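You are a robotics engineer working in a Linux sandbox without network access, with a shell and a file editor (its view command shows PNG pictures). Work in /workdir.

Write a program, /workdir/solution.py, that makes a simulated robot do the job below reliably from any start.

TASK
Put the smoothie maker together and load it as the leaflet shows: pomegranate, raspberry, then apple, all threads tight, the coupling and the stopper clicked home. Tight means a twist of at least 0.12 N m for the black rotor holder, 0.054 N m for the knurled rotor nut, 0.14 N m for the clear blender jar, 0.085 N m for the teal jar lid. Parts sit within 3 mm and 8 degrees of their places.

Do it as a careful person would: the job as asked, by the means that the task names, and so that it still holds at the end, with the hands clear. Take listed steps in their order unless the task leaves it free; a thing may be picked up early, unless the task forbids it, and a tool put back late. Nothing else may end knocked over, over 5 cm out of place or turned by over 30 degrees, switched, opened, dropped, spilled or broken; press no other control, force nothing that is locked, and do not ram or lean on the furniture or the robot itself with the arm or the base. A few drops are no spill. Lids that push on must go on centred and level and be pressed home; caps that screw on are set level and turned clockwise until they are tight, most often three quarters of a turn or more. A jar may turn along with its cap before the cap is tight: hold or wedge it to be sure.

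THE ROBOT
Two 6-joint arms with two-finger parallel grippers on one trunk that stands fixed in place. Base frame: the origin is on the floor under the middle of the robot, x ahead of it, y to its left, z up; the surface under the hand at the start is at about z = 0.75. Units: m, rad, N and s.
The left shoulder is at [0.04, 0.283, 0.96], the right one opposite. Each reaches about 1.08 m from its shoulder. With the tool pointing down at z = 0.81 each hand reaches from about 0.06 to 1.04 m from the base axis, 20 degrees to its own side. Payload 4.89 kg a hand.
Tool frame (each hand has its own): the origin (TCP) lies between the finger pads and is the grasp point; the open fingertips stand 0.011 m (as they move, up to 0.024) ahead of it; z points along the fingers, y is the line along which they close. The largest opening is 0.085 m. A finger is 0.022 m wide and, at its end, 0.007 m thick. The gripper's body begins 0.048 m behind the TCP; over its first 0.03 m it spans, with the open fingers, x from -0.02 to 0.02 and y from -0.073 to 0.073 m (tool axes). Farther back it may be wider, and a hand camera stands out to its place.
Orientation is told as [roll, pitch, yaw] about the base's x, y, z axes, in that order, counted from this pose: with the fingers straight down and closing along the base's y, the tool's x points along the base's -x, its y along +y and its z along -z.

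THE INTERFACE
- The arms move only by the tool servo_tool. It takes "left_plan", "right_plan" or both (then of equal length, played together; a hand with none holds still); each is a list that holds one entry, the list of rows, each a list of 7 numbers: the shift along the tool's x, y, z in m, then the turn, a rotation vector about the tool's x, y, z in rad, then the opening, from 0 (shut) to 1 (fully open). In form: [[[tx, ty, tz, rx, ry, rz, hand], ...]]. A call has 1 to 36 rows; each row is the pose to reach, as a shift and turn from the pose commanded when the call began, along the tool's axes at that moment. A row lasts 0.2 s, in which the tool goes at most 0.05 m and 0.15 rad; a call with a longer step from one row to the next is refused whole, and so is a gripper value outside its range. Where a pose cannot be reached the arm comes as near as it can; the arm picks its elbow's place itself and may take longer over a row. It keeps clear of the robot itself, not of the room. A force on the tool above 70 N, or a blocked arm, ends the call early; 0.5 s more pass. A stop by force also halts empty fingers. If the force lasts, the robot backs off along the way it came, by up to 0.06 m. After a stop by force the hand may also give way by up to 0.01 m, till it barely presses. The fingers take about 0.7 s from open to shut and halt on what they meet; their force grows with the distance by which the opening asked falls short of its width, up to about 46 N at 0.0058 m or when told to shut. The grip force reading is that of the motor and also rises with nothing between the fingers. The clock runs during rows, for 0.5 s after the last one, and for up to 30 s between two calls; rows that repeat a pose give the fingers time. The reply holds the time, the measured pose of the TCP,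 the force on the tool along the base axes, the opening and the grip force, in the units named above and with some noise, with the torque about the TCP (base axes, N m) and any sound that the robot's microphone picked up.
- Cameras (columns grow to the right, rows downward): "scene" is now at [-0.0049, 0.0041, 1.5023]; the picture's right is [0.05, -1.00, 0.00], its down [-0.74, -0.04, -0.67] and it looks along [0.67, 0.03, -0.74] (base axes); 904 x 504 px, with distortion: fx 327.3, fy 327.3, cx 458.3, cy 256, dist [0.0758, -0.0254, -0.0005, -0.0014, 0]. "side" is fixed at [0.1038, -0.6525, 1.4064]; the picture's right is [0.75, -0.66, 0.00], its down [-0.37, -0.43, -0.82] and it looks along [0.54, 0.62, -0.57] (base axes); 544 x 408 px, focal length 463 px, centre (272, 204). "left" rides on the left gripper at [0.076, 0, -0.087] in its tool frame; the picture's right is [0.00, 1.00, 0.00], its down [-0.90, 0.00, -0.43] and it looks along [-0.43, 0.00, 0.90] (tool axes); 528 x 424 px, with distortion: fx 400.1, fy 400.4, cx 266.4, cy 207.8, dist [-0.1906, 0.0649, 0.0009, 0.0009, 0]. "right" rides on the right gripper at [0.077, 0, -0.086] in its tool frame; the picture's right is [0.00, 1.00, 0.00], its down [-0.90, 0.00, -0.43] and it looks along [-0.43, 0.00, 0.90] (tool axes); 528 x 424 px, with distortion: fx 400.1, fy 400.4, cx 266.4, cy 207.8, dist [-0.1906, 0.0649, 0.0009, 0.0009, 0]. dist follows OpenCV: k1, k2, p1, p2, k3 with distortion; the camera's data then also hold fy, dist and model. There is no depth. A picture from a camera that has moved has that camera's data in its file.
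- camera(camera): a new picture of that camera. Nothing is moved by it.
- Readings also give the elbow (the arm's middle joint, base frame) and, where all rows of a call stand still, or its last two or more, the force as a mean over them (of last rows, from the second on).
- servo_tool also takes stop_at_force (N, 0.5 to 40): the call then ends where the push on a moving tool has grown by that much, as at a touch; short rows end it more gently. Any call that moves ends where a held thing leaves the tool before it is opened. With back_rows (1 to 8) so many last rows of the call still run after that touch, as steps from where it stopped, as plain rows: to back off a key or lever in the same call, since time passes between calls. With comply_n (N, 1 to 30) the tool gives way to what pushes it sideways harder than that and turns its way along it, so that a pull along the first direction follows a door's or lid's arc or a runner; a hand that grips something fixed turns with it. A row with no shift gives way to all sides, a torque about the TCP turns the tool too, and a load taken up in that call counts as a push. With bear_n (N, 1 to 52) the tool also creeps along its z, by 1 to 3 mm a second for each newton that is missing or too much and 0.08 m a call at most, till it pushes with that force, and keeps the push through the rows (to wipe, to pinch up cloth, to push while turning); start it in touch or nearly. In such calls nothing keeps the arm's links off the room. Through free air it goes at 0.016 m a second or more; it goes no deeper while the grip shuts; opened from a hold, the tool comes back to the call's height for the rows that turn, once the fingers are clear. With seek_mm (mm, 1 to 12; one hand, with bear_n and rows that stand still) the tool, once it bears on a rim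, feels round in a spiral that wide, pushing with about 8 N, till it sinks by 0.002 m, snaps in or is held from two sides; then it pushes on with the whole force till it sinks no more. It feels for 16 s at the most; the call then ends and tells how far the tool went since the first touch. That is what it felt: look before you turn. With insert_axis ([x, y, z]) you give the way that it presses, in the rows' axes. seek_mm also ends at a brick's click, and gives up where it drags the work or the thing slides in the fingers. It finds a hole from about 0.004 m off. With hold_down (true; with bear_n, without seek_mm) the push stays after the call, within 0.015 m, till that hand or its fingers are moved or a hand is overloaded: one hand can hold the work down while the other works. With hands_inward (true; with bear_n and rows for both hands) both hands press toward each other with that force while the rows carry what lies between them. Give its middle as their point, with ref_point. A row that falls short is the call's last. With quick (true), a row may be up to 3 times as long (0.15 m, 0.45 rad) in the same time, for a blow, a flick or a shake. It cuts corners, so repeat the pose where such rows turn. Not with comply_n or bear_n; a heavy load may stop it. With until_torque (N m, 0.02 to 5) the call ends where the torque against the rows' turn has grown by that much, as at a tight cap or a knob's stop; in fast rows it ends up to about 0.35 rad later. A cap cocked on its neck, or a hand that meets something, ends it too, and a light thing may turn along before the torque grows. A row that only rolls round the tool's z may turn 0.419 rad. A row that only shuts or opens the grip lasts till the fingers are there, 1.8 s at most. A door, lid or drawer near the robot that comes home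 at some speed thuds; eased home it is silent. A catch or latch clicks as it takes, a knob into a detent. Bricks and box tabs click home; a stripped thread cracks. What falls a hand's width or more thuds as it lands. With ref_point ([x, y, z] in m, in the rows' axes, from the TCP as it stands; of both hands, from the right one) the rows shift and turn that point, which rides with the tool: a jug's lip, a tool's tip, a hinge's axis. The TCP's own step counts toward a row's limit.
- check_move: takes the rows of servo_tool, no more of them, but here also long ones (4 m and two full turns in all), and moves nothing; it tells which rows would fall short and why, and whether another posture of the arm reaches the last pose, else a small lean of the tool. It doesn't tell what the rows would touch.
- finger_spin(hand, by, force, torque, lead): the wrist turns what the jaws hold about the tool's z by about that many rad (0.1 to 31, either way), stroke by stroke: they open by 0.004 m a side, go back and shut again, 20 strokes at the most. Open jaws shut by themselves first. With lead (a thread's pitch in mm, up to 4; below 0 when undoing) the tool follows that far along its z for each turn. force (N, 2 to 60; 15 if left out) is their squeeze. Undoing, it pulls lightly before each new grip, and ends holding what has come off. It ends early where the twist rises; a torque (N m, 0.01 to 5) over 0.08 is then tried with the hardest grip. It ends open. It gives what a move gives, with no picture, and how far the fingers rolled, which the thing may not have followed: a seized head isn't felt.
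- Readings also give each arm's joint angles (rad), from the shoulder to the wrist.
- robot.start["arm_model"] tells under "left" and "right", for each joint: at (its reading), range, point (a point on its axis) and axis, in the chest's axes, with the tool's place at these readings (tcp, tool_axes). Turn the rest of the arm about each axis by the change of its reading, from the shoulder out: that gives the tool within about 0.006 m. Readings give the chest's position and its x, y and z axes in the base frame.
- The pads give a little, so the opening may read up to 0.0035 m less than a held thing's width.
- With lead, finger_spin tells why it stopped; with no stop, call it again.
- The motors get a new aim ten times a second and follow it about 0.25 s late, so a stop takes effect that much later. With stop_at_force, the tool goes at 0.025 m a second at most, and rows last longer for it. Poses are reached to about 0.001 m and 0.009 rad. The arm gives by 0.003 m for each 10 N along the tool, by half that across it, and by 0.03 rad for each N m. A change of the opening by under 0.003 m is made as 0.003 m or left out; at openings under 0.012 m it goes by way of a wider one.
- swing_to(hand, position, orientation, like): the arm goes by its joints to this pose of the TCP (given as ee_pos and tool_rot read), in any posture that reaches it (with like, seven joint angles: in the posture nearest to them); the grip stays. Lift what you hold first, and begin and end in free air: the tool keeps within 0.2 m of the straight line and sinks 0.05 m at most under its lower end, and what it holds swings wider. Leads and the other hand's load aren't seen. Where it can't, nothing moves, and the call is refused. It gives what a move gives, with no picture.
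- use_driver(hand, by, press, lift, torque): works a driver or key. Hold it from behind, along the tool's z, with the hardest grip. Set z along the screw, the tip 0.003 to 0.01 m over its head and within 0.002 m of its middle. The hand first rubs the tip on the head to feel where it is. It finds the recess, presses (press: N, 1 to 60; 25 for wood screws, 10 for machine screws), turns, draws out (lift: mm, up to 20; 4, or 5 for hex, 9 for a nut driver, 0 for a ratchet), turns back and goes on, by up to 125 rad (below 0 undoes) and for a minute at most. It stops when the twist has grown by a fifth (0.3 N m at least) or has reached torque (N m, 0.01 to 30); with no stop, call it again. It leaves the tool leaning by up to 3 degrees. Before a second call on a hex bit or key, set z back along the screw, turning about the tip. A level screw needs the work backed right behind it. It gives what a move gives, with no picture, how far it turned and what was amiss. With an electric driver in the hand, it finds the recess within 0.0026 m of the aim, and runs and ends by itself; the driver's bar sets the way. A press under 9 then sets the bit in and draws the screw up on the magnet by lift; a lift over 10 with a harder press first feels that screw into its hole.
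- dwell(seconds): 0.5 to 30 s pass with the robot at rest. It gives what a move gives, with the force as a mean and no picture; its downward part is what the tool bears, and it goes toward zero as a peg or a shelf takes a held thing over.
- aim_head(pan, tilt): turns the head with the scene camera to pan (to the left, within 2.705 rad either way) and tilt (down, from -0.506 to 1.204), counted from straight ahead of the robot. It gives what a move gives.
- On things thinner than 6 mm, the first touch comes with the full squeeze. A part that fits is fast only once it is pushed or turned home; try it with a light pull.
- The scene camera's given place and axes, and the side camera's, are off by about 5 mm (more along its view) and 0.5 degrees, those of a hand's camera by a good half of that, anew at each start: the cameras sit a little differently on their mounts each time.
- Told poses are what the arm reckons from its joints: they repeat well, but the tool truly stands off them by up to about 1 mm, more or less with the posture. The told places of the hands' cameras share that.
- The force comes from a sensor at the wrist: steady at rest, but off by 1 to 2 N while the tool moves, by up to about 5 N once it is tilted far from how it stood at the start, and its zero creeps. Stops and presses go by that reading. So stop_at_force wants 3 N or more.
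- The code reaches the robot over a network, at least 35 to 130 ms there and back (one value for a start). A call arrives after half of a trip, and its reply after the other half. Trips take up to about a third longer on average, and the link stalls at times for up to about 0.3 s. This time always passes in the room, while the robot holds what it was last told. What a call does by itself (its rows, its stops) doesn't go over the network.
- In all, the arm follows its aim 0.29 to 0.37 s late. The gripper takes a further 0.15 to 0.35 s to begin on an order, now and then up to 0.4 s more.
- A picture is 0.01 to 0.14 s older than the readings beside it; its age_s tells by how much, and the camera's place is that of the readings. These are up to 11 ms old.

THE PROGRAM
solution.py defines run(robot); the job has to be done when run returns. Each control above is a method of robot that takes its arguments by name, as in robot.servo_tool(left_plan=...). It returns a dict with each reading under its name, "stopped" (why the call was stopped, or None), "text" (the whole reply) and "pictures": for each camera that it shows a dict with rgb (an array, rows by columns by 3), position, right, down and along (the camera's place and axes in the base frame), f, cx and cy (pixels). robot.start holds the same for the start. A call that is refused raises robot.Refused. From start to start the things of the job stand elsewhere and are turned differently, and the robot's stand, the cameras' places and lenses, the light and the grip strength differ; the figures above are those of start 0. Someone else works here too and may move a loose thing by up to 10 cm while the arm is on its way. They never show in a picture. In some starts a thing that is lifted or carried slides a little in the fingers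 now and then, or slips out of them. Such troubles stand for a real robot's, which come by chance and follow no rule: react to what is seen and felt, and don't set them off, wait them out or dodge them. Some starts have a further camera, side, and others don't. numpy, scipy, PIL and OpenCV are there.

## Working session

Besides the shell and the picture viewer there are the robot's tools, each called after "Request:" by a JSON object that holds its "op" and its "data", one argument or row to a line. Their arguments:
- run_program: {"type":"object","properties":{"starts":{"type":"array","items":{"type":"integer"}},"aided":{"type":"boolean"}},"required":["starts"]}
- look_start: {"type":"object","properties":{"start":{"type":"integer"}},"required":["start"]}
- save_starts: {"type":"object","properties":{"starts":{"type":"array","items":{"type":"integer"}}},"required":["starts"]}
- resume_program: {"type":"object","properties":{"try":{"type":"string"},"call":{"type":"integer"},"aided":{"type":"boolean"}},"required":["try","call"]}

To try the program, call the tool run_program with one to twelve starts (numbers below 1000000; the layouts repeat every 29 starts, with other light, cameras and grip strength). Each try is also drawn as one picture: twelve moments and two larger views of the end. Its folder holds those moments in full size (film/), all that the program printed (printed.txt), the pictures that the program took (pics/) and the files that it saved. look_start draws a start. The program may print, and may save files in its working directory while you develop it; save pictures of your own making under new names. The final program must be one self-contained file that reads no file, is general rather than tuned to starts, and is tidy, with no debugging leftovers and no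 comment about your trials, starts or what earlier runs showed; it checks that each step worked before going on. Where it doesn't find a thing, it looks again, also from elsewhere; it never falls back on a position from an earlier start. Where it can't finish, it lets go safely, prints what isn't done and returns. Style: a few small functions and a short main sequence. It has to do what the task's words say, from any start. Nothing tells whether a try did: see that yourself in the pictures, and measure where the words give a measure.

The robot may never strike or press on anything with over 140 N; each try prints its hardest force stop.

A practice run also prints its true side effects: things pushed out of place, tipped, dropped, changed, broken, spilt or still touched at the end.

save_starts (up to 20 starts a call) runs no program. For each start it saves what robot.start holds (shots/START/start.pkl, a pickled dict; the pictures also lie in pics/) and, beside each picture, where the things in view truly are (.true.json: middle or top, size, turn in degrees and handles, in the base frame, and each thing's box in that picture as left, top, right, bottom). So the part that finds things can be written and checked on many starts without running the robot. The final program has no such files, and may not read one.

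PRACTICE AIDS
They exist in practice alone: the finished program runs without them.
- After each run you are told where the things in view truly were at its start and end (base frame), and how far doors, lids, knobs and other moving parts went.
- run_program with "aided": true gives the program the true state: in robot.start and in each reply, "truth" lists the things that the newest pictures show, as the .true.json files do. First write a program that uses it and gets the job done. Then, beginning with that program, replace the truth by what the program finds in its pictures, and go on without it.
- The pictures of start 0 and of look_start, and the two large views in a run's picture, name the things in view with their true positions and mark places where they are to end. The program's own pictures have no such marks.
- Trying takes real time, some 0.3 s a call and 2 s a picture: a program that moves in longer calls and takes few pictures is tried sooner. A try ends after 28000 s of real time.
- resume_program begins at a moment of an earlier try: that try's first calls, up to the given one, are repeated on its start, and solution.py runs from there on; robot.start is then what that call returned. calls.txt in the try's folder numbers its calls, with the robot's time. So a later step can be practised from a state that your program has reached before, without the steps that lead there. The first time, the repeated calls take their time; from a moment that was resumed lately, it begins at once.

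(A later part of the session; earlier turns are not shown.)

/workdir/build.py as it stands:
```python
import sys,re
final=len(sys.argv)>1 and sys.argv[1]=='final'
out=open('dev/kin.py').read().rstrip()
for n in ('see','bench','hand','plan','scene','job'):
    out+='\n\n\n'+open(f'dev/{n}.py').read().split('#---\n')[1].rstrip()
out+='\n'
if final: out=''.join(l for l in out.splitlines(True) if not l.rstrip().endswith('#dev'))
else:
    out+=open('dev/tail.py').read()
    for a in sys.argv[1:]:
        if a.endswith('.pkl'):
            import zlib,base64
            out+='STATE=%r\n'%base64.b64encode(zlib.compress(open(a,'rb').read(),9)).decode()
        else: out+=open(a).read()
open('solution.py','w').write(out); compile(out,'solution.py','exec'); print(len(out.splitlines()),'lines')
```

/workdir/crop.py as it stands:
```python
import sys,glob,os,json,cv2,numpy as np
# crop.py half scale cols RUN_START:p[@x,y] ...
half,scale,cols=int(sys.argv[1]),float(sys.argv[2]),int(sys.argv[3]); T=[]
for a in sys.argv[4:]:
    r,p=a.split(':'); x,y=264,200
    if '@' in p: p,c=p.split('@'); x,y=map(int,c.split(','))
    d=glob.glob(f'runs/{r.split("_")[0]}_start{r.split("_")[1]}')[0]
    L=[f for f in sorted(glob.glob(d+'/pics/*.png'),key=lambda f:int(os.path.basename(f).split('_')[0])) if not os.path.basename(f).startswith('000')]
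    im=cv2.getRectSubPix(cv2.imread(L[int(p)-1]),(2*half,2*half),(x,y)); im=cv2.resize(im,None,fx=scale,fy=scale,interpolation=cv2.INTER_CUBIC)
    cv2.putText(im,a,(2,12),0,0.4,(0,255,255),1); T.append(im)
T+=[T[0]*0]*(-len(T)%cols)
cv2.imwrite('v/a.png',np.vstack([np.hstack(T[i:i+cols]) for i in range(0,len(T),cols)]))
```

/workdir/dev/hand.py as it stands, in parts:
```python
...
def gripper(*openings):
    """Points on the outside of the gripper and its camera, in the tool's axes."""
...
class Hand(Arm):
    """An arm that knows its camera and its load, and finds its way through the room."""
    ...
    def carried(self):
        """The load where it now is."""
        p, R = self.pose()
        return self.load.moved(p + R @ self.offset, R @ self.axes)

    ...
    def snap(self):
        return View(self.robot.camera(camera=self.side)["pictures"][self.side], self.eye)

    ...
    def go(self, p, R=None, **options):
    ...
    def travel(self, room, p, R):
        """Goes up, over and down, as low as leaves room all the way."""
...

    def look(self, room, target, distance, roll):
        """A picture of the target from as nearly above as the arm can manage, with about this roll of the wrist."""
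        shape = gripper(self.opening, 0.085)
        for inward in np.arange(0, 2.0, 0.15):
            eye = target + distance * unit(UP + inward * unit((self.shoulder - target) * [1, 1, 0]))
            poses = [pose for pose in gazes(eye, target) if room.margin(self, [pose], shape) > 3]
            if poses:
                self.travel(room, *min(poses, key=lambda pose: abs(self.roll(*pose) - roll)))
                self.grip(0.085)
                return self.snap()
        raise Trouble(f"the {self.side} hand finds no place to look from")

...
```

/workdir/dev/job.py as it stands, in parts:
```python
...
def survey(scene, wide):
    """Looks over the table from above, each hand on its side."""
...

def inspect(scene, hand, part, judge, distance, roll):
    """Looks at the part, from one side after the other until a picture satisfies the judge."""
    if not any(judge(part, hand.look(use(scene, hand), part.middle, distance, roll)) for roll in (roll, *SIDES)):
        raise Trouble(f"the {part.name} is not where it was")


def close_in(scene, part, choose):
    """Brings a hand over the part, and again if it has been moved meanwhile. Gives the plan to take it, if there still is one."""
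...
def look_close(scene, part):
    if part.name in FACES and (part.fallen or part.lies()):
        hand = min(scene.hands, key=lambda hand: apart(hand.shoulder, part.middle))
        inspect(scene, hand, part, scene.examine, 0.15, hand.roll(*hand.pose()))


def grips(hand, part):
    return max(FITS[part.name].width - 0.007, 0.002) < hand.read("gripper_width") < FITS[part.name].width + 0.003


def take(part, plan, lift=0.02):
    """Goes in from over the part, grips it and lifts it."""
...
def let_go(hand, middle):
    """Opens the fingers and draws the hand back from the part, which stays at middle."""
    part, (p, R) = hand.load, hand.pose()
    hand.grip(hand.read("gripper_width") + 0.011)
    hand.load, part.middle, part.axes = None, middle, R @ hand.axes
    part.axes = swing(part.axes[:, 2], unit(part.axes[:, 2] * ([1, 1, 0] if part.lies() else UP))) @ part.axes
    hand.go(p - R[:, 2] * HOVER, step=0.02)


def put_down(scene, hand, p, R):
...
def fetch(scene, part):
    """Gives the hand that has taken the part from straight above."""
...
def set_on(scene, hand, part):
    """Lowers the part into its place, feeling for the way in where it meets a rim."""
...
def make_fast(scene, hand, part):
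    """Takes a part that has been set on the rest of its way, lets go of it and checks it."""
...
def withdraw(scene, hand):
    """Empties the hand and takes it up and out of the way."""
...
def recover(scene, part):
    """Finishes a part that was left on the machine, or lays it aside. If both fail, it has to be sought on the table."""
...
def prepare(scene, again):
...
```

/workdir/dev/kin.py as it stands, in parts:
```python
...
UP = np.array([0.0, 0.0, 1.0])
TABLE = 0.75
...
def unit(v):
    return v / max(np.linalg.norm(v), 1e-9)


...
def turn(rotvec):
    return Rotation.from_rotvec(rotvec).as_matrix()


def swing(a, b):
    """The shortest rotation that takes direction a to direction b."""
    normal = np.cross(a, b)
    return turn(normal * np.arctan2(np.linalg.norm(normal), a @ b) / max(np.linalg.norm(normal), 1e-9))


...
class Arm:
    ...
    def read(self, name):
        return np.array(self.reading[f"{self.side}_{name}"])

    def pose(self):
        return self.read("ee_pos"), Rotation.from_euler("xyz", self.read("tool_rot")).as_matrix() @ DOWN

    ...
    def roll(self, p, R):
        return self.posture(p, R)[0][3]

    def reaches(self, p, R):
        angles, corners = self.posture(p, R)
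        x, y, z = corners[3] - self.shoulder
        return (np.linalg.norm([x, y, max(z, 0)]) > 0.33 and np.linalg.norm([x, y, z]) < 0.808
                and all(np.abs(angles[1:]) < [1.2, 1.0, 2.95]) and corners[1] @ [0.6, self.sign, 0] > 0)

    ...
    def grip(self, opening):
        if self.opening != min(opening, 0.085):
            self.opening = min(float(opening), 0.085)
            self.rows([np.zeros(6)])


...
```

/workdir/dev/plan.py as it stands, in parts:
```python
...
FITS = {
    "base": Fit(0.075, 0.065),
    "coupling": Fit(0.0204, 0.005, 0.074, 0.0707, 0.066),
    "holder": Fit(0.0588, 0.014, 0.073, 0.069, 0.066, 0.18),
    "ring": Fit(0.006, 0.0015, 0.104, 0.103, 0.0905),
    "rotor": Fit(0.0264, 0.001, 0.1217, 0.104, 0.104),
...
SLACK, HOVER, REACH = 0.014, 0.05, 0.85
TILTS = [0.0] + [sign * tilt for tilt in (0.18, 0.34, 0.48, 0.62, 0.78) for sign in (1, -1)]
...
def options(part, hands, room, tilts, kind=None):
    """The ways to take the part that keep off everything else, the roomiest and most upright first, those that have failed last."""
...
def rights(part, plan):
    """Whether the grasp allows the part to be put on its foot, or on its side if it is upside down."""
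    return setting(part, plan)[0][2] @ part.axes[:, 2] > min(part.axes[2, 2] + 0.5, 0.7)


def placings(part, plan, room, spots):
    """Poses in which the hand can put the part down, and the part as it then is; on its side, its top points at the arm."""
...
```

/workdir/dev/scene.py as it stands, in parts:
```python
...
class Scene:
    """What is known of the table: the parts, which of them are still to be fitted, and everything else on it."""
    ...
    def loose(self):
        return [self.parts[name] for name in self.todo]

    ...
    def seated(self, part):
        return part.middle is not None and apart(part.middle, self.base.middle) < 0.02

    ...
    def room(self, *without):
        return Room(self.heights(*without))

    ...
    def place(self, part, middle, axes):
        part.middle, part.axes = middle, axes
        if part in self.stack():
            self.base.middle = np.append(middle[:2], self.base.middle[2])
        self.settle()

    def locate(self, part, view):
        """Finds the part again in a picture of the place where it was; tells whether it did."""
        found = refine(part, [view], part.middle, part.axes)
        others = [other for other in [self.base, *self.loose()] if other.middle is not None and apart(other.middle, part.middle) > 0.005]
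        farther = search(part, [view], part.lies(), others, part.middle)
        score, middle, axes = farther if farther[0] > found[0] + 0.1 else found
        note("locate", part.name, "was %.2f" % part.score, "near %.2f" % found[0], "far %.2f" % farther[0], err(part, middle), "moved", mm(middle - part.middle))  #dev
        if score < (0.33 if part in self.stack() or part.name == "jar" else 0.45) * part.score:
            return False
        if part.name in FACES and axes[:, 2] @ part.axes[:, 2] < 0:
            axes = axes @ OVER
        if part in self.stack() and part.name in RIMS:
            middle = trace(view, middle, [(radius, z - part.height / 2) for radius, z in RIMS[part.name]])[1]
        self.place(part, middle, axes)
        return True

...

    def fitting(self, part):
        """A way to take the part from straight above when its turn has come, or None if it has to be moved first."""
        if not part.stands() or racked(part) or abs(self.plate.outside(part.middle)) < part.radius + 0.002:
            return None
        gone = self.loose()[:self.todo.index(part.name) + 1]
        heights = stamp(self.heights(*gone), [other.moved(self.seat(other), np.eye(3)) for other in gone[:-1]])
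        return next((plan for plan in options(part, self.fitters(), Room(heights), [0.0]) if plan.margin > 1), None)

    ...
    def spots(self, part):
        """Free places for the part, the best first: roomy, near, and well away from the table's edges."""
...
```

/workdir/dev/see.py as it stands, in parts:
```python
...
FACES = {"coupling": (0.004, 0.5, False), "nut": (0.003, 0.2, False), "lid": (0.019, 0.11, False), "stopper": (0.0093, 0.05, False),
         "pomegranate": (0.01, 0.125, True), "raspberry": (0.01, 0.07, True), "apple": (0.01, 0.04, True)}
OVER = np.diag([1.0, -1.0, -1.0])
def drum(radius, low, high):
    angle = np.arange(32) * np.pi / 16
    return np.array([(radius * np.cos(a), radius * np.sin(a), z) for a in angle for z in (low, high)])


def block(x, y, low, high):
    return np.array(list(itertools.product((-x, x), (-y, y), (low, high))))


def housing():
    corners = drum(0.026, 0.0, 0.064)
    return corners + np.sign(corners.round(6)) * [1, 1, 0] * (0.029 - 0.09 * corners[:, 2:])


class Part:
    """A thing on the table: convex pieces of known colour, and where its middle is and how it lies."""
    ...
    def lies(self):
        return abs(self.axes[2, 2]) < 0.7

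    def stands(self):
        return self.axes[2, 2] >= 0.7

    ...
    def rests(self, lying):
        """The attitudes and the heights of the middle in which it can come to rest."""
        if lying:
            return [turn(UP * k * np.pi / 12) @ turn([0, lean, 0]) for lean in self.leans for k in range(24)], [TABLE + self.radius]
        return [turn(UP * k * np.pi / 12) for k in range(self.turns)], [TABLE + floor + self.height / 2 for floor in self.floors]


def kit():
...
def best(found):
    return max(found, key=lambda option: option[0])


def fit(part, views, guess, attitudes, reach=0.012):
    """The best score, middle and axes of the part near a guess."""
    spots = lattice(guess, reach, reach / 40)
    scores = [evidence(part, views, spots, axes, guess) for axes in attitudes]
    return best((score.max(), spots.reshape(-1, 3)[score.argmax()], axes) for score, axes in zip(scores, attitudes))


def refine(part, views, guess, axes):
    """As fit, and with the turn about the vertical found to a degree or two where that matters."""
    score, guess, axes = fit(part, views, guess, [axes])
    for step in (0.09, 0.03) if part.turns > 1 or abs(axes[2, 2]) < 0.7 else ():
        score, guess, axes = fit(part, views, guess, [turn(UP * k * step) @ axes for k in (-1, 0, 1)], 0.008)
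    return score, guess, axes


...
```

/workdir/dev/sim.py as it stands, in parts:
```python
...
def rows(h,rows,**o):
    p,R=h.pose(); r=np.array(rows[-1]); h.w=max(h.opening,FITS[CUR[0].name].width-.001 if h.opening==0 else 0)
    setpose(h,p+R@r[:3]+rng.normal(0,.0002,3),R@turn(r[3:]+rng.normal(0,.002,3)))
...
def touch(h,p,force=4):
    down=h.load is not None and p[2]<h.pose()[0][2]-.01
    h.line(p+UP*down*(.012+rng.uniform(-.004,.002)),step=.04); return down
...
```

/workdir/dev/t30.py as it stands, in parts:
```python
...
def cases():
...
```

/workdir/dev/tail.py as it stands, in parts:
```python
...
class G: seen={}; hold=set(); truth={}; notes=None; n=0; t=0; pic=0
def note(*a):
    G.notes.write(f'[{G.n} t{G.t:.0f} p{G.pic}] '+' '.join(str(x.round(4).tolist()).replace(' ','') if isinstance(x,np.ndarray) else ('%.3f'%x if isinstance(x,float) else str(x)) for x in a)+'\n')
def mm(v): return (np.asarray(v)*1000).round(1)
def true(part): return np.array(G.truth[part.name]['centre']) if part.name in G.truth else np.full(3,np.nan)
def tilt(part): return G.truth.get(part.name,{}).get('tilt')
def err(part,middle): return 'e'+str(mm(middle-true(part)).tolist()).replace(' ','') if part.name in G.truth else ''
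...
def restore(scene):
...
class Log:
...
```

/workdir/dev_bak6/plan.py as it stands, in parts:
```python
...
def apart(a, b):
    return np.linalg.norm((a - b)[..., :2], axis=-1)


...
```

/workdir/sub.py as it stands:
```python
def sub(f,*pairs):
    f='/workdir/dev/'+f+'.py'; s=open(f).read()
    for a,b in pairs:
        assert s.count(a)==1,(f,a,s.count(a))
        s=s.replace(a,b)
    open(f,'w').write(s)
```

```bash
cd /workdir && cat > /tmp/e.py <<'E'
import sys; sys.path.insert(0,'/workdir')
from sub import sub
sub('see',
 ('''        Part("rotor", [("steel", drum(0.0065, 0, 0.01))] + [("steel", blade @ turn(UP * k * np.pi / 2)) for k in range(4)],
             turns=6, floors=stand, leans=(), lone=True),
''','''        Part("rotor", [("steel", drum(0.0065, 0, 0.001))] + arms, top=[("steel", drum(0.0065, 0.009, 0.01))] + arms,
             turns=6, floors=stand, leans=(), lone=True),
'''),
 ('''    blade = block(0.0072, 0.0017, -0.0014, 0.0014) @ turn([0, 0.36, 0]) + [0.0125, 0, 0.0053]
''','''    arm = block(0.007, 0.0017, 0.0042, 0.007) @ [[1, 0, 3 / 7], [0, 1, 0], [0, 0, 1]] + [0.0125, 0, 0]
    arms = [("steel", arm @ turn(UP * k * np.pi / 2)) for k in range(4)]
'''))
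E
python3 /tmp/e.py; cat > dev/t31.py <<'E'
from t30 import *
C=cases(); P=kit()['rotor']; print(P.radius,P.height); rows=[]; E=[]
for name,v,m,inv,t in C[::-1]:
    slant=np.degrees(np.arccos(unit(v.position-m)[2]))
    if not 15<slant<60: continue
    res=[refine(P,[v],*fit(P,[v],m,[a@F for a in P.rests(False)[0]])[1:]) for F in (np.eye(3),OVER)]
    a,b=res[int(inv)],res[1-int(inv)]; rows.append((inv,round(slant),round(a[0]-b[0],3))); E.append((a[0],(a[1]-m)@unit((v.position-m)*[1,1,0])*1000))
print(*sorted((int(a),b,float(c)) for a,b,c in rows)); print(np.mean(E,0),np.median(E,0),np.std(E,0))
E
cd dev && timeout 560 python3 t31.py; cat t25.py
```

```text
0.0195 0.01
(0, 25, 0.001) (0, 25, 0.002) (0, 25, 0.009) (0, 25, 0.009) (0, 25, 0.012) (0, 26, -0.004) (0, 26, -0.003) (0, 26, -0.002) (0, 26, -0.002) (0, 26, -0.001) (0, 26, -0.001) (0, 26, -0.001) (0, 26, -0.0) (0, 26, 0.0) (0, 26, 0.001) (0, 26, 0.001) (0, 26, 0.001) (0, 26, 0.002) (0, 26, 0.002) (0, 26, 0.003) (0, 26, 0.003) (0, 26, 0.003) (0, 26, 0.003) (0, 26, 0.003) (0, 26, 0.004) (0, 26, 0.004) (0, 26, 0.004) (0, 26, 0.004) (0, 26, 0.005) (0, 26, 0.005) (0, 26, 0.006) (0, 26, 0.009) (0, 26, 0.01) (0, 27, -0.009) (0, 27, -0.006) (0, 27, -0.003) (0, 27, -0.001) (0, 27, -0.001) (0, 27, 0.001) (0, 27, 0.002) (0, 27, 0.003) (0, 27, 0.01) (0, 37, 0.012) (0, 37, 0.025) (1, 17, 0.026) (1, 24, 0.041) (1, 26, 0.036) (1, 27, 0.044) (1, 27, 0.054)
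[0.55131402 0.61139491] [0.57320728 0.67027707] [0.06532236 1.31870627]
# from-scratch survey on all runs: errors, scores and the best false score of each part
import sys,time; sys.path.insert(0,'/workdir/dev')
from t24 import *
sel=[int(a) for a in sys.argv[2:]] or [s for k,s in enumerate(sorted(s for s in RUNS if not 29<=s<=40)) if k%2==int(sys.argv[1])]
for s in sel:
    t=time.time(); T=data.truth(s); E,V=first(RUNS[s]); hs=[Hand(Fake,k) for k in E]
    for h in hs: h.eye=E[h.side]
    sc=Scene(hs); out=''
    try: sc.acquaint(V); sc.learn(V)
    except Trouble as e: print(s,'TROUBLE',e,flush=True); continue
    for k,n in enumerate(PLAINEST):
        p=sc.parts[n]; e=apart(p.middle,np.array(T[n]['centre']))*1000 if n in T else -1
        f=search(p,V,p.lies(),[sc.parts[m] for m in PLAINEST[:k+1]]+[sc.plate]*p.lone)[0]
        out+=' %s %02.0f/%02.0f%s'%(n[:3],p.score*100,f*100,'!%.0f'%e if e>4 else '')
    print(s,out,flush=True)
```

```bash
cd /workdir && cat > dev/t32.py <<'E'
from t30 import *
def model(zin,zt,rk,w=1.3,h=1.3,rt=19):
    zin,zt,rk,w,h,rt=np.array([zin,zt,rk,w,h,rt])/1000
    arm=lambda a,b:np.array([(r,y,z+dz) for r,z in (a,b) for y in (-w,w) for dz in (-h,h)])
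    A=[('steel',s@turn(UP*k*np.pi/2)) for k in range(4) for s in (arm((0.006,zin),(rk,zin)),arm((rk,zin),(rt,zt)))]
    P=Part('rotor',[('steel',drum(0.0065,0,0.001))]+A,top=[('steel',drum(0.0065,0.009,0.01))]+A,turns=6,lone=True)
    P.pieces,P.top=([(c,p+UP*(P.height/2-0.005)) for c,p in Q] for Q in (P.pieces,P.top)); return P
C=[c for c in cases()[::-1] if 15<np.degrees(np.arccos(unit(c[1].position-c[2])[2]))<60]; P=model(3,7,12); K=[]
for name,v,m,inv,t in C:
    s,mid,ax=refine(P,[v],*fit(P,[v],m,[a@(OVER if inv else np.eye(3)) for a in P.rests(False)[0]])[1:]); K.append((v,mid,ax,inv,np.degrees(np.arccos(unit(v.position-m)[2]))))
S=[k for k in K if k[3] or k[4]>30]+[k for k in K if not k[3]][:8]
for zin in (1.5,2.5,3.5,4.5):
    print(zin,[round(float(np.mean([fit(model(zin,zt,12),[v],m,[ax],0.003)[0] for v,m,ax,_,_ in S])),3) for zt in (4,5,6,7,8,9)])
for par in ((2.5,6,12),(2.5,7,12),(3,7,12),(2,7,12),(2.5,7,12,1.0,1.0)):
    P=model(*par); d=np.array([(inv,sl,fit(P,[v],m,[ax],0.006)[0]-fit(P,[v],m,[turn(UP*0)@ax@OVER],0.006)[0]) for v,m,ax,inv,sl in K])
    u=d[(d[:,0]==0)&(d[:,1]<30),2]; print(par,'up26 min %.3f med %.3f'%(u.min(),np.median(u)),'up37',d[d[:,1]>30,2].round(3),'inv',d[d[:,0]==1,2].round(3))
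E
cd dev && timeout 560 python3 t32.py
```

```text
1.5 [0.614, 0.617, 0.616, 0.613, 0.607, 0.6]
2.5 [0.623, 0.627, 0.627, 0.625, 0.62, 0.613]
3.5 [0.628, 0.633, 0.635, 0.634, 0.629, 0.623]
4.5 [0.629, 0.635, 0.638, 0.638, 0.635, 0.629]
(2.5, 6, 12) up26 min -0.008 med 0.011 up37 [0.024 0.038] inv [0.061 0.047 0.026 0.063 0.06 ]
(2.5, 7, 12) up26 min -0.004 med 0.018 up37 [0.036 0.053] inv [0.069 0.058 0.029 0.066 0.063]
(3, 7, 12) up26 min -0.003 med 0.017 up37 [0.035 0.048] inv [0.06  0.053 0.024 0.056 0.055]
(2, 7, 12) up26 min -0.006 med 0.018 up37 [0.038 0.055] inv [0.077 0.062 0.035 0.076 0.073]
(2.5, 7, 12, 1.0, 1.0) up26 min -0.001 med 0.026 up37 [0.05  0.065] inv [0.084 0.06  0.029 0.07  0.074]
```

```bash
cd /workdir && cat > /tmp/e.py <<'E'
import sys; sys.path.insert(0,'/workdir')
from sub import sub
sub('see',
 ('''        Part("rotor", [("steel", drum(0.0065, 0, 0.001))] + arms, top=[("steel", drum(0.0065, 0.009, 0.01))] + arms,
             turns=6,''','''        Part("rotor", [("steel", drum(0.0065, 0, 0.01)), *spokes((0.005, 0.003), (0.012, 0.0035)), *spokes((0.012, 0.0035), (0.0195, 0.008))],
             turns=6,'''),
 ('''    arm = block(0.007, 0.0017, 0.0042, 0.007) @ [[1, 0, 3 / 7], [0, 1, 0], [0, 0, 1]] + [0.0125, 0, 0]
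    arms = [("steel", arm @ turn(UP * k * np.pi / 2)) for k in range(4)]
''',''),
 ('''def housing():''','''def spokes(*ends):
    """Four thin bars in a cross, each running between two (radius, height)."""
    bar = np.array([(r, y, z + dz) for r, z in ends for y in (-0.0013, 0.0013) for dz in (-0.0013, 0.0013)])
    return [("steel", bar @ turn(UP * k * np.pi / 2)) for k in range(4)]


def housing():'''))
sub('hand',
 ('def look(self, room, target, distance, roll):','def look(self, room, target, distance, roll, slant=0.0):'),
 ('A picture of the target from as nearly above as the arm can manage,','A picture of the target from above, as near to this slant as the arm can manage,'),
 ('np.arange(0, 2.0, 0.15)','np.arange(slant, 2.0, 0.15)'))
sub('scene',
 ('''    def fitting(self, part):''','''    def examine_rotor(self, rotor, view):
        """The same for the rotor, whose arms bend upward when it is the right way up; this shows in a slanting picture."""
        score, middle, axes = best(refine(rotor, [view], *fit(rotor, [view], rotor.middle, rotor.rests(False)[0] @ face, 0.03)[1:])
                                   for face in (np.eye(3), OVER))
        note("ROTOR", [round(float(refine(rotor, [view], *fit(rotor, [view], rotor.middle, rotor.rests(False)[0] @ face, 0.03)[1:])[0]), 3) for face in (np.eye(3), OVER)], "slant %.0f" % np.degrees(np.arccos(unit(view.position - middle)[2])), "true", tilt(rotor), err(rotor, middle))  #dev
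        if score > 0.55 * rotor.score:
            self.place(rotor, middle, axes)
            rotor.fallen = False
        return not rotor.fallen

    def fitting(self, part):'''),
 ('if part.name in FACES and axes[:, 2] @ part.axes[:, 2] < 0:','if part.name in (*FACES, "rotor") and axes[:, 2] @ part.axes[:, 2] < 0:'))
sub('job',
 ('def inspect(scene, hand, part, judge, distance, roll):','def inspect(scene, hand, part, judge, distance, roll, slant=0.0):'),
 ('part.middle, distance, roll)) for roll','part.middle, distance, roll, slant)) for roll'),
 ('''    if part.name in FACES and (part.fallen or part.lies()):
        hand = min(scene.hands, key=lambda hand: apart(hand.shoulder, part.middle))
        inspect(scene, hand, part, scene.examine, 0.15, hand.roll(*hand.pose()))
''','''    hand = min(scene.hands, key=lambda hand: apart(hand.shoulder, part.middle))
    if part.name in FACES and (part.fallen or part.lies()):
        inspect(scene, hand, part, scene.examine, 0.15, hand.roll(*hand.pose()))
    if part.name == "rotor" and part.fallen:
        inspect(scene, hand, part, scene.examine_rotor, 0.16, 0.0, slant=1.05)
'''),
 ('''    return max(FITS[part.name].width - 0.007, 0.002) < hand.read("gripper_width") < FITS[part.name].width + 0.003''',
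  '''    width = FITS[part.name].width
    return {"ring": 0.002, "rotor": 0.011}.get(part.name, width - 0.007) < hand.read("gripper_width") < width + 0.0035'''),
 ('''    hand.grip(hand.read("gripper_width") + 0.011)
    hand.load, part.middle, part.axes = None, middle, R @ hand.axes
    part.axes = swing(part.axes[:, 2], unit(part.axes[:, 2] * ([1, 1, 0] if part.lies() else UP))) @ part.axes
''','''    hand.grip(max(hand.read("gripper_width"), FITS[part.name].width) + 0.011)
    hand.load = None
    part.middle, part.axes = part.released(middle, R @ hand.axes)
'''))
E
python3 /tmp/e.py; grep -n -B2 -A12 "def placings" dev/plan.py; grep -n -A10 "def errand" dev/scene.py; grep -n -A8 "^def put_down" dev/job.py
```

```text
108-
109-
110:def placings(part, plan, room, spots):
111-    """Poses in which the hand can put the part down, and the part as it then is; on its side, its top points at the arm."""
112-    hand, (tip, height) = plan.hand, setting(part, plan)
113-    shape = np.vstack([gripper(plan.width, plan.width + SLACK), (part.corners() @ part.axes.T + part.middle - plan.p) @ plan.R])
114-    turns = [turn(UP * k * np.pi / 12) @ tip for k in range(24)]
115-    wrist = hand.posture(plan.p, plan.R)[0] * [0, 1, 0, 1]
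116-    for middle in spots + UP * height:
117-        poses = [(middle + Q @ (plan.p - part.middle), Q @ plan.R, part.moved(middle, Q @ part.axes)) for Q in turns]
118-        poses.sort(key=lambda pose: (max(0.8 - pose[2].axes[:, 2] @ unit(hand.shoulder - middle), 0) * pose[2].lies(),
119-                                     np.abs(hand.posture(*pose[:2])[0] - wrist) @ [0, 1, 2, 0.3]))
120-        yield from itertools.islice((pose for pose in poses if room.margin(hand, way_in(*pose[:2], 0.008), shape) > 3), 1)
183:    def errand(self, part):
184-        """A way to take the part to a free place from which it can go on, or None."""
185-        room, spots = self.room(part), self.spots(part)[:90:3]
186-        plans = options(part, self.hands, room, TILTS)
187-        for plan in sorted(plans, key=lambda plan: (plan.margin < 2, not rights(part, plan)))[:12]:
188-            for p, R, after in placings(part, plan, room, spots):
189-                if self.fitting(after) if after.stands() else any(rights(after, then) and then.margin > 2
190-                                                                  for then in options(after, self.hands, room, TILTS)):
191-                    return plan._replace(put=(p, R))
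192-
193-    def drag(self, part):
118:def put_down(scene, hand, p, R):
119-    hand.travel(scene.room(), p + UP * 0.02, R)
120-    hand.slid()  #dev
121-    hand.touch(p - UP * 0.012)
122-    note("put", hand.load.name, mm(hand.pose()[0] - p))  #dev
123-    let_go(hand, np.append(hand.carried().middle[:2], (p + R @ hand.offset)[2]))
124-    scene.settle()
125-
126-
```

```bash
cd /workdir && cat > /tmp/e.py <<'E'
import sys; sys.path.insert(0,'/workdir')
from sub import sub
sub('job',
 ('''    hand.load = None
    part.middle, part.axes = part.released(middle, R @ hand.axes)
''','''    hand.load, part.middle, part.axes = None, middle, R @ hand.axes
    if part.topples():
        part.middle, part.axes, part.fallen = np.append(middle[:2], TABLE + part.height / 2), np.eye(3), True
    part.axes = swing(part.axes[:, 2], unit(part.axes[:, 2] * ([1, 1, 0] if part.lies() else UP))) @ part.axes
'''))
sub('see',
 ('''    def foot(self):''','''    def topples(self):
        """Whether it is on its edge, from where it falls onto its foot, as the rotor does."""
        return self.lies() and not self.leans

    def foot(self):'''))
sub('scene',
 ('''                if self.fitting(after) if after.stands() else any(rights(after, then) and then.margin > 2
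                                                                  for then in options(after, self.hands, room, TILTS)):
                    return plan._replace(put=(p, R))
''','''                if self.fitting(after) if after.stands() else after.topples() or any(
                        rights(after, then) and then.margin > 2 for then in options(after, self.hands, room, TILTS)):
                    return plan._replace(put=(p, R))
'''))
E
python3 /tmp/e.py; cat > dev/x9.py <<'E'

COUNT=[0]
def assemble(scene, again):
    if restore(scene): again = True; scene.parts["rotor"].fallen = True
    for hand in scene.hands: withdraw(scene, hand)
    if scene.seated(scene.loose()[0]): return recover(scene, scene.loose()[0])
    prepare(scene, again)
    part = scene.loose()[0]
    while COUNT[0] < 14:
        COUNT[0] += 1
        hand = fetch(scene, part); spot = scene.spots(part)[np.random.randint(25)]
        p, R = hand.pose(); hand.travel(scene.room(), spot + UP * np.random.uniform(.07, .12), R); p, R = hand.pose()
        a = np.random.uniform(0, 6.28); Q = turn(np.array([np.cos(a), np.sin(a), 0]) * np.random.uniform(.3, .7)) @ R
        if hand.reaches(p, Q): hand.go(p, Q)
        hand.grip(.04); hand.rows([np.zeros(6)] * 5); hand.snap(); hand.load = None
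        part.middle, part.fallen = np.append(true(part)[:2], TABLE + .005), True
        note("DROP", tilt(part), true(part)); look_close(scene, part)
    hand = fetch(scene, part); set_on(scene, hand, part); make_fast(scene, hand, part)
    scene.todo.clear()
E
python3 build.py runs/071_start308/scene543.pkl dev/x9.py
```

```text
1492 lines
```

Request:
{"op": "resume_program", "data": {
  "try": "070_start308",
  "call": 364,
  "aided": true
}}

```text
start 308: the program ran to its end; ended at 6948 s after 3218 calls; force stops 0; side effects: none; picture: runs/073_start308/film.png
truly, at the start (base frame, m): white motor base middle [0.765, 0.018, 0.788], turned 0.0 degrees; pink sealing ring middle [0.615, 0.159, 0.768], turned -90.0 degrees; steel rotor middle [0.706, 0.158, 0.771], turned -90.0 degrees; frozen pomegranate puck middle [0.771, -0.094, 0.763], turned -144.0 degrees; frozen raspberry puck middle [0.6, 0.003, 0.763], turned -80.0 degrees; frozen apple puck middle [0.675, -0.108, 0.763], turned 154.0 degrees; orange drive coupling middle [0.584, -0.117, 0.757], turned -135.0 degrees; black rotor holder middle [0.497, 0.11, 0.777], turned -13.0 degrees; knurled rotor nut middle [0.658, -0.035, 0.756], turned 46.0 degrees; clear blender jar middle [0.898, 0.134, 0.779], turned -92.0 degrees; teal jar lid middle [0.464, 0.009, 0.76], turned -89.0 degrees; white stopper middle [0.513, -0.065, 0.759], turned 47.0 degrees; small drying board middle [0.658, 0.159, 0.76], turned -90.0 degrees; long white plate middle [0.7, -0.23, 0.753], turned -90.0 degrees; red bottle cap middle [0.58, -0.395, 0.758], turned -90.0 degrees; pink bottle cap middle [0.645, -0.395, 0.758], turned -90.0 degrees
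truly, at the end (base frame, m): 
Trouble: the parts can't be laid out
Trouble: the parts can't be laid out
Trouble: the parts can't be laid out
Trouble: the parts can't be laid out
Trouble: the parts can't be laid out
Trouble: the right hand was stopped: stopped in row 3 (right hand): the held thing left the tool; the commanded pose is now the measured one
Not done: rotor, nut, jar, pomegranate, raspberry, apple, lid, stopper
```

```bash
cd /workdir && grep -E "ROTOR|gripped|put rotor|hover|MOVED|held" runs/073_start308/notes.txt | cut -c1-150 | head -50; grep ROTOR runs/073_start308/notes.txt | awk '{print $(NF-1)}' | sort | uniq -c
```

```text
[544 t0 p0] MOVED base [-3.0,2.0,0.0] tilt 0 last seen None at [0.765, 0.018, 0.788]
[544 t0 p0] MOVED ring [-3.0,2.0,0.0] tilt 0 last seen None at [0.765, 0.018, 0.843]
[544 t0 p0] MOVED rotor [20.0,-8.0,-8.0] tilt 180 last seen None at [0.725, 0.152, 0.763]
[544 t0 p0] MOVED holder [-3.0,2.0,0.0] tilt 0 last seen None at [0.765, 0.018, 0.844]
[602 t802 p23] ROTOR [0.522, 0.601] slant 47 true 180 e[2.5,-0.1,-1.0]
[610 t815 p25] hover rotor left m 2 tilt 0.580 score 0.53 [3.6,-2.4,0.0] e[4.3,-1.9,-1.0]
[613 t822 p25] gripped rotor 0.0149 [-0.5,-0.3,1.8]
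[619 t832 p27] held 0.0 rotor true [1.2,-0.2,-2.9] tilt 89 w 0.0149
[620 t835 p27] put rotor [0.1,-0.0,-5.4]
[629 t859 p28] ROTOR [0.384, 0.452] slant 52 true 180 e[0.3,-0.2,0.0]
[637 t871 p30] hover rotor right m 4 tilt 0.580 score 0.39 [0.6,0.3,0.0] e[-0.6,-0.7,0.0]
[640 t878 p30] gripped rotor 0.0149 [0.7,0.1,1.1]
[646 t888 p32] held 0.0 rotor true [0.3,0.7,-2.6] tilt 89 w 0.0149
[647 t891 p32] put rotor [0.1,-0.2,-4.8]
[654 t904 p33] ROTOR [0.431, 0.509] slant 48 true 89 e[13.8,-21.5,-12.0]
[662 t920 p35] hover rotor right m 4 tilt 0.580 score 0.36 [-0.9,2.1,0.0] e[12.0,-20.0,-12.0]
[665 t927 p35] gripped rotor 0.0149 [-0.0,0.5,0.5]
[671 t937 p37] held 0.0 rotor true [0.7,0.8,-1.9] tilt 88 w 0.0149
[672 t940 p37] put rotor [0.2,-0.1,-5.0]
[679 t953 p38] ROTOR [0.428, 0.508] slant 48 true 180 e[0.9,-0.1,0.0]
[687 t969 p40] hover rotor right m 4 tilt 0.580 score 0.35 [-0.9,2.4,0.0] e[-1.5,1.4,0.0]
[690 t976 p40] gripped rotor 0.0149 [-0.3,-0.4,0.8]
[696 t986 p42] held 0.0 rotor true [2.5,-1.0,-1.8] tilt 90 w 0.0149
[697 t989 p42] put rotor [-0.1,0.1,-5.0]
[704 t1001 p43] ROTOR [0.399, 0.475] slant 48 true 180 e[0.8,0.0,0.0]
[712 t1017 p45] hover rotor right m 4 tilt 0.580 score 0.33 [-1.2,1.8,0.0] e[-1.9,0.9,0.0]
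[715 t1024 p45] gripped rotor 0.0149 [1.2,-0.8,1.3]
[721 t1034 p47] held 0.0 rotor true [2.3,-0.2,-1.7] tilt 89 w 0.0149
[722 t1037 p47] put rotor [-0.4,0.1,-5.3]
[729 t1049 p48] ROTOR [0.403, 0.477] slant 48 true 180 e[0.6,-0.2,0.0]
[737 t1065 p50] hover rotor right m 4 tilt 0.580 score 0.34 [-1.2,1.5,0.0] e[-1.5,0.7,0.0]
[740 t1072 p50] gripped rotor 0.0149 [0.5,0.2,1.0]
[746 t1082 p52] held 0.0 rotor true [2.4,-0.1,-1.7] tilt 89 w 0.0149
[747 t1085 p52] put rotor [0.1,0.0,-5.1]
[754 t1097 p53] ROTOR [0.407, 0.483] slant 48 true 89 e[-5.1,12.3,-12.0]
[762 t1113 p55] hover rotor right m 4 tilt 0.580 score 0.34 [-0.9,1.5,0.0] e[-7.7,13.7,-12.0]
[765 t1120 p55] gripped rotor 0.0149 [0.1,-0.2,0.8]
[771 t1129 p57] held 0.0 rotor true [1.3,0.9,-2.0] tilt 89 w 0.0149
[772 t1132 p57] put rotor [0.4,0.4,-4.7]
[779 t1145 p58] ROTOR [0.438, 0.513] slant 47 true 180 e[1.4,0.3,0.0]
[787 t1161 p60] hover rotor right m 4 tilt 0.580 score 0.34 [-0.9,2.1,0.0] e[-1.2,1.5,0.0]
[790 t1168 p60] gripped rotor 0.0149 [-0.3,-0.8,1.3]
[796 t1178 p62] held 0.0 rotor true [1.8,1.0,-2.4] tilt 89 w 0.0149
[797 t1180 p62] put rotor [-0.2,-0.1,-4.7]
[804 t1194 p63] ROTOR [0.427, 0.501] slant 47 true 180 e[1.0,0.5,0.0]
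[812 t1210 p65] hover rotor right m 4 tilt 0.580 score 0.35 [-0.9,2.1,0.0] e[-1.4,1.4,0.0]
[815 t1217 p65] gripped rotor 0.0149 [0.2,-0.1,1.1]
[821 t1226 p67] held 0.0 rotor true [0.8,-0.2,-1.8] tilt 90 w 0.0149
[822 t1229 p67] put rotor [0.1,0.3,-4.9]
[829 t1242 p68] ROTOR [0.429, 0.503] slant 47 true 180 e[1.5,0.1,0.0]
     92 180
      1 85
      2 86
      2 87
      1 88
     12 89
      5 90
```

```bash
cd /workdir && cat > dev/x9.py <<'E'

EXTRA=[0.2]
def setting(part, plan):
    axis = part.axes[:, 2]
    aim = unit(unit(-plan.R[:, 2] * [1, 1, 0]) * np.sign(-axis[2]) * -1 + UP * EXTRA[0]) if False else None
    side = unit(-plan.R[:, 2] * [1, 1, 0]) * (1 if axis[2] < 0 else -1)
    Q = swing(axis, unit(side + UP * EXTRA[0]))
    return Q, max(0.016, 0.001 - ((gripper(plan.width, plan.width + SLACK) @ plan.R.T + plan.p - part.middle) @ Q[2]).min())
def flip(scene, part):
    def choose(part):
        room, spots = scene.room(part), scene.spots(part)[:90:3]
        for plan in options(part, scene.hands, room, [0.78, -0.78])[:30]:
            for p, R, after in placings(part, plan, room, spots[:6]): return plan._replace(put=(p, R))
    plan = close_in(scene, part, choose)
    if plan is None: return note("NO PLAN", EXTRA[0])
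    take(part, plan); put_down(scene, plan.hand, *plan.put); part.fallen = True; look_close(scene, part)
    note("FLIP extra", EXTRA[0], "tool tilt %.0f" % np.degrees(np.arccos(-plan.put[1][2, 2])), "now", tilt(part), part.stands())
def run(robot):
    robot = Log(robot); scene = Scene([Hand(robot, side) for side in ("left", "right")])
    restore(scene); part = scene.parts["rotor"]; part.fallen = True
    for hand in scene.hands: withdraw(scene, hand)
    survey(scene, False); look_close(scene, part)
    for extra in (0.1, 0.2, 0.3, 0.36, 0.2, 0.3):
        try:
            if part.stands(): EXTRA[0] = -0.05; flip(scene, part)
            EXTRA[0] = extra; flip(scene, part)
        except Trouble as e:
            note("TROUBLE", e); return
E
python3 build.py runs/071_start308/scene543.pkl dev/x9.py
```

```text
1501 lines
```

Request:
{"op": "resume_program", "data": {
  "try": "070_start308",
  "call": 364,
  "aided": true
}}

```text
start 308: the program ran to its end; ended at 1174 s after 256 calls; force stops 0; side effects: none; picture: runs/074_start308/film.png
truly, at the start (base frame, m): white motor base middle [0.765, 0.018, 0.788], turned 0.0 degrees; pink sealing ring middle [0.615, 0.159, 0.768], turned -90.0 degrees; steel rotor middle [0.706, 0.158, 0.771], turned -90.0 degrees; frozen pomegranate puck middle [0.771, -0.094, 0.763], turned -144.0 degrees; frozen raspberry puck middle [0.6, 0.003, 0.763], turned -80.0 degrees; frozen apple puck middle [0.675, -0.108, 0.763], turned 154.0 degrees; orange drive coupling middle [0.584, -0.117, 0.757], turned -135.0 degrees; black rotor holder middle [0.497, 0.11, 0.777], turned -13.0 degrees; knurled rotor nut middle [0.658, -0.035, 0.756], turned 46.0 degrees; clear blender jar middle [0.898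, 0.134, 0.779], turned -92.0 degrees; teal jar lid middle [0.464, 0.009, 0.76], turned -89.0 degrees; white stopper middle [0.513, -0.065, 0.759], turned 47.0 degrees; small drying board middle [0.658, 0.159, 0.76], turned -90.0 degrees; long white plate middle [0.7, -0.23, 0.753], turned -90.0 degrees; red bottle cap middle [0.58, -0.395, 0.758], turned -90.0 degrees; pink bottle cap middle [0.645, -0.395, 0.758], turned -90.0 degrees
truly, at the end (base frame, m): white motor base middle [0.765, 0.018, 0.788], turned 0.0 degrees; pink sealing ring middle [0.765, 0.018, 0.843], turned -21.0 degrees; steel rotor middle [0.59, -0.118, 0.755], turned 56.0 degrees; frozen pomegranate puck middle [0.771, -0.094, 0.763], turned -144.0 degrees; frozen raspberry puck middle [0.6, 0.003, 0.763], turned -80.0 degrees; frozen apple puck middle [0.675, -0.108, 0.763], turned 154.0 degrees; black rotor holder middle [0.765, 0.018, 0.844], turned -118.0 degrees; knurled rotor nut middle [0.658, -0.035, 0.756], turned 46.0 degrees; clear blender jar middle [0.52, -0.319, 0.811], turned 96.0 degrees; teal jar lid middle [0.464, 0.009, 0.76], turned -89.0 degrees; white stopper middle [0.513, -0.065, 0.759], turned 47.0 degrees; long white plate middle [0.7, -0.23, 0.753], turned -90.0 degrees; pomegranate shot bottle middle [0.72, -0.395, 0.79], turned -90.0 degrees; small drying board middle [0.657, 0.159, 0.76], turned -90.0 degrees; raspberry shot bottle middle [0.79, -0.395, 0.79], turned -90.0 degrees; apple shot bottle middle [0.72, -0.465, 0.79], turned -90.0 degrees
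```

```bash
cd /workdir && grep -E "ROTOR|gripped|put rotor|FLIP|PLAN|TROUBLE|held" runs/074_start308/notes.txt | cut -c1-150 | head -60
```

```text
[590 t783 p17] ROTOR [0.52, 0.601] slant 47 true 180 e[3.3,-0.4,-1.0]
[601 t804 p19] gripped rotor 0.0149 [-0.3,0.3,1.6]
[608 t816 p21] held 0.0 rotor true [-0.2,-0.5,-2.5] tilt 85 w 0.0149
[609 t819 p21] put rotor [-0.3,0.1,-12.4]
[618 t844 p22] ROTOR [0.42, 0.502] slant 49 true 85 e[14.5,-6.8,-18.0]
[618 t844 p22] FLIP extra 0.100 tool tilt 51 now 85 False
[629 t864 p24] gripped rotor 0.0149 [-0.2,0.5,0.9]
[636 t876 p26] held 0.0 rotor true [-1.6,-0.6,-1.9] tilt 78 w 0.0149
[637 t878 p26] put rotor [0.4,0.3,-12.0]
[645 t894 p27] ROTOR [0.466, 0.536] slant 42 true 78 e[-20.4,-3.2,-33.0]
[645 t894 p27] FLIP extra 0.200 tool tilt 57 now 78 False
[656 t915 p29] gripped rotor 0.0149 [0.0,0.5,1.5]
[662 t926 p31] held 0.0 rotor true [-1.4,-0.1,-1.1] tilt 75 w 0.0149
[663 t929 p31] put rotor [0.4,0.7,-11.8]
[671 t945 p32] ROTOR [0.43, 0.501] slant 42 true 75 e[-30.7,11.8,-45.0]
[671 t945 p32] FLIP extra 0.300 tool tilt 62 now 75 False
[682 t964 p34] gripped rotor 0.0149 [-0.4,-0.2,0.7]
[689 t977 p36] held 0.0 rotor true [-0.8,-0.2,-1.7] tilt 70 w 0.0149
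[690 t980 p36] put rotor [-0.1,0.1,-12.3]
[698 t996 p37] ROTOR [0.416, 0.353] slant 54 true 0 e[0.7,0.0,0.0]
[698 t996 p37] FLIP extra 0.360 tool tilt 65 now 0 True
[709 t1016 p39] gripped rotor 0.0149 [0.5,0.1,0.4]
[715 t1025 p41] held 0.0 rotor true [0.4,-0.1,-1.4] tilt 89 w 0.0149
[716 t1028 p41] put rotor [-0.3,-0.2,-11.0]
[723 t1039 p42] ROTOR [0.432, 0.368] slant 51 true 0 e[-0.3,-0.3,0.0]
[723 t1039 p42] FLIP extra -0.050 tool tilt 48 now 0 True
[734 t1061 p44] gripped rotor 0.0149 [0.3,0.4,0.8]
[740 t1071 p46] held 0.0 rotor true [1.1,-0.3,-1.8] tilt 76 w 0.0149
[741 t1074 p46] put rotor [0.3,0.7,-3.3]
[748 t1083 p47] ROTOR [0.453, 0.393] slant 50 true 0 e[-0.1,0.1,0.0]
[748 t1083 p47] FLIP extra 0.200 tool tilt 34 now 0 True
[759 t1104 p49] gripped rotor 0.0149 [0.3,0.7,0.6]
[766 t1116 p51] held 1.0 rotor true [1.4,-0.6,-2.3] tilt 89 w 0.0149
[767 t1120 p51] put rotor [0.2,-0.3,-10.9]
[774 t1130 p52] ROTOR [0.444, 0.372] slant 51 true 0 e[0.6,-0.2,0.0]
[774 t1130 p52] FLIP extra -0.050 tool tilt 48 now 0 True
[785 t1152 p54] gripped rotor 0.0149 [-0.4,-0.6,1.7]
[791 t1162 p56] held 0.0 rotor true [2.1,0.7,-1.6] tilt 65 w 0.0149
[792 t1165 p56] put rotor [-0.2,-0.1,-3.6]
[799 t1174 p57] ROTOR [0.451, 0.386] slant 49 true 0 e[0.3,0.6,0.0]
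[799 t1174 p57] FLIP extra 0.300 tool tilt 29 now 0 True
```

```bash
cd /workdir && cat > dev/x9.py <<'E'

EXTRA=[0.2]
def setting(part, plan):
    axis = part.axes[:, 2]
    side = unit(-plan.R[:, 2] * [1, 1, 0]) * (1 if axis[2] < 0 else -1)
    Q = swing(axis, unit(side + UP * EXTRA[0] * np.sign(-axis[2])))
    return Q, max(0.016, 0.001 - ((gripper(plan.width, plan.width + SLACK) @ plan.R.T + plan.p - part.middle) @ Q[2]).min())
def flip(scene, part):
    def choose(part):
        room, spots = scene.room(part), scene.spots(part)[:90:3]
        for plan in sorted(options(part, scene.hands, room, [0.62, -0.62]), key=lambda plan: plan.R[2, 0] > 0)[:30]:
            for p, R, after in placings(part, plan, room, spots[:6]): return plan._replace(put=(p, R))
    plan = close_in(scene, part, choose)
    if plan is None: return note("NO PLAN", EXTRA[0])
    hand, (p, R) = plan.hand, plan.put
    def see(tag): hand.snap(); note("SEE", tag, tilt(part), mm(true(part) - [p[0], p[1], TABLE]), "seen", G.seen["rotor"] == G.n, "h %.1f" % (1000 * (hand.pose()[0] + R @ hand.offset)[2] - 750))
    take(part, plan); hand.travel(scene.room(), p + UP * 0.02, R); see("above")
    hand.touch(p - UP * 0.012); see("down")
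    hand.grip(0.02); see("open20"); hand.grip(0.028); see("open28"); hand.grip(0.04); see("open40")
    q = hand.pose()[0]; middle = hand.carried().middle; hand.load = None
    for d in (0.01, 0.05): hand.go(q - R[:, 2] * d); see("back%g" % d)
    part.middle, part.axes, part.fallen = np.append(middle[:2], TABLE + .005), np.eye(3), True; look_close(scene, part)
    note("FLIP extra", EXTRA[0], "tool tilt %.0f" % np.degrees(np.arccos(-plan.put[1][2, 2])), "now", tilt(part), part.stands())
def run(robot):
    robot = Log(robot); scene = Scene([Hand(robot, side) for side in ("left", "right")])
    restore(scene); part = scene.parts["rotor"]; part.fallen = True
    for hand in scene.hands: withdraw(scene, hand)
    survey(scene, False); look_close(scene, part)
    for extra in (0.0, 0.1, 0.19, 0.19):
        try:
            EXTRA[0] = extra; flip(scene, part)
        except Trouble as e:
            note("TROUBLE", e); return
E
python3 build.py runs/071_start308/scene543.pkl dev/x9.py
```

```text
1506 lines
```

Request:
{"op": "resume_program", "data": {
  "try": "070_start308",
  "call": 364,
  "aided": true
}}

```text
start 308: the program ran to its end; ended at 880 s after 112 calls; force stops 0; side effects: none; picture: runs/075_start308/film.png
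truly, at the start (base frame, m): white motor base middle [0.765, 0.018, 0.788], turned 0.0 degrees; pink sealing ring middle [0.615, 0.159, 0.768], turned -90.0 degrees; steel rotor middle [0.706, 0.158, 0.771], turned -90.0 degrees; frozen pomegranate puck middle [0.771, -0.094, 0.763], turned -144.0 degrees; frozen raspberry puck middle [0.6, 0.003, 0.763], turned -80.0 degrees; frozen apple puck middle [0.675, -0.108, 0.763], turned 154.0 degrees; orange drive coupling middle [0.584, -0.117, 0.757], turned -135.0 degrees; black rotor holder middle [0.497, 0.11, 0.777], turned -13.0 degrees; knurled rotor nut middle [0.658, -0.035, 0.756], turned 46.0 degrees; clear blender jar middle [0.898, 0.134, 0.779], turned -92.0 degrees; teal jar lid middle [0.464, 0.009, 0.76], turned -89.0 degrees; white stopper middle [0.513, -0.065, 0.759], turned 47.0 degrees; small drying board middle [0.658, 0.159, 0.76], turned -90.0 degrees; long white plate middle [0.7, -0.23, 0.753], turned -90.0 degrees; red bottle cap middle [0.58, -0.395, 0.758], turned -90.0 degrees; pink bottle cap middle [0.645, -0.395, 0.758], turned -90.0 degrees
truly, at the end (base frame, m):
```

```bash
cd /workdir && grep -E "ROTOR|gripped|SEE|FLIP|PLAN|TROUBLE" runs/075_start308/notes.txt | cut -c1-150 | head -60
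```

```text
[590 t783 p17] ROTOR [0.523, 0.595] slant 47 true 180 e[2.4,-0.3,-1.0]
[601 t803 p19] gripped rotor 0.0149 [0.3,0.8,1.4]
[607 t813 p21] SEE above 90 [20.8,6.3,39.0] seen True h 36.2
[609 t816 p22] SEE down 90 [20.8,6.3,17.0] seen True h 14.1
[611 t818 p23] SEE open20 90 [20.8,6.3,17.0] seen False h 14.2
[613 t820 p24] SEE open28 90 [20.8,6.3,17.0] seen False h 14.0
[615 t821 p25] SEE open40 90 [20.8,6.3,17.0] seen False h 14.0
[617 t822 p26] SEE back0.01 90 [20.8,6.3,17.0] seen False h 19.8
[619 t823 p27] SEE back0.05 90 [20.8,6.3,17.0] seen False h 43.2
[626 t844 p28] ROTOR [0.384, 0.455] slant 52 true 90 e[23.9,6.5,-12.0]
[626 t844 p28] FLIP extra 0.000 tool tilt 54 now 90 False
[637 t862 p30] gripped rotor 0.0149 [0.5,-0.0,1.5]
[643 t871 p32] SEE above 82 [-22.8,5.8,38.0] seen True h 35.8
[645 t874 p33] SEE down 82 [-22.8,5.8,18.0] seen True h 15.3
[647 t875 p34] SEE open20 82 [-22.8,5.8,18.0] seen False h 15.3
[649 t876 p35] SEE open28 82 [-22.8,5.8,18.0] seen False h 15.3
[651 t878 p36] SEE open40 82 [-22.8,5.8,18.0] seen False h 15.3
[653 t879 p37] SEE back0.01 82 [-22.8,5.8,18.0] seen False h 20.5
[655 t880 p38] SEE back0.05 82 [-22.8,5.8,18.0] seen False h 40.1
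[655 t880 p38] TROUBLE the right hand finds no place to look from
```

```bash
cd /workdir && python3 crop.py 200 0.85 5 075_308:19 075_308:20 075_308:21 075_308:22 075_308:23 075_308:24 075_308:25 075_308:26 075_308:27 075_308:28 075_308:32 075_308:33 075_308:34 075_308:36 075_308:38
```

```text
(no output)
```

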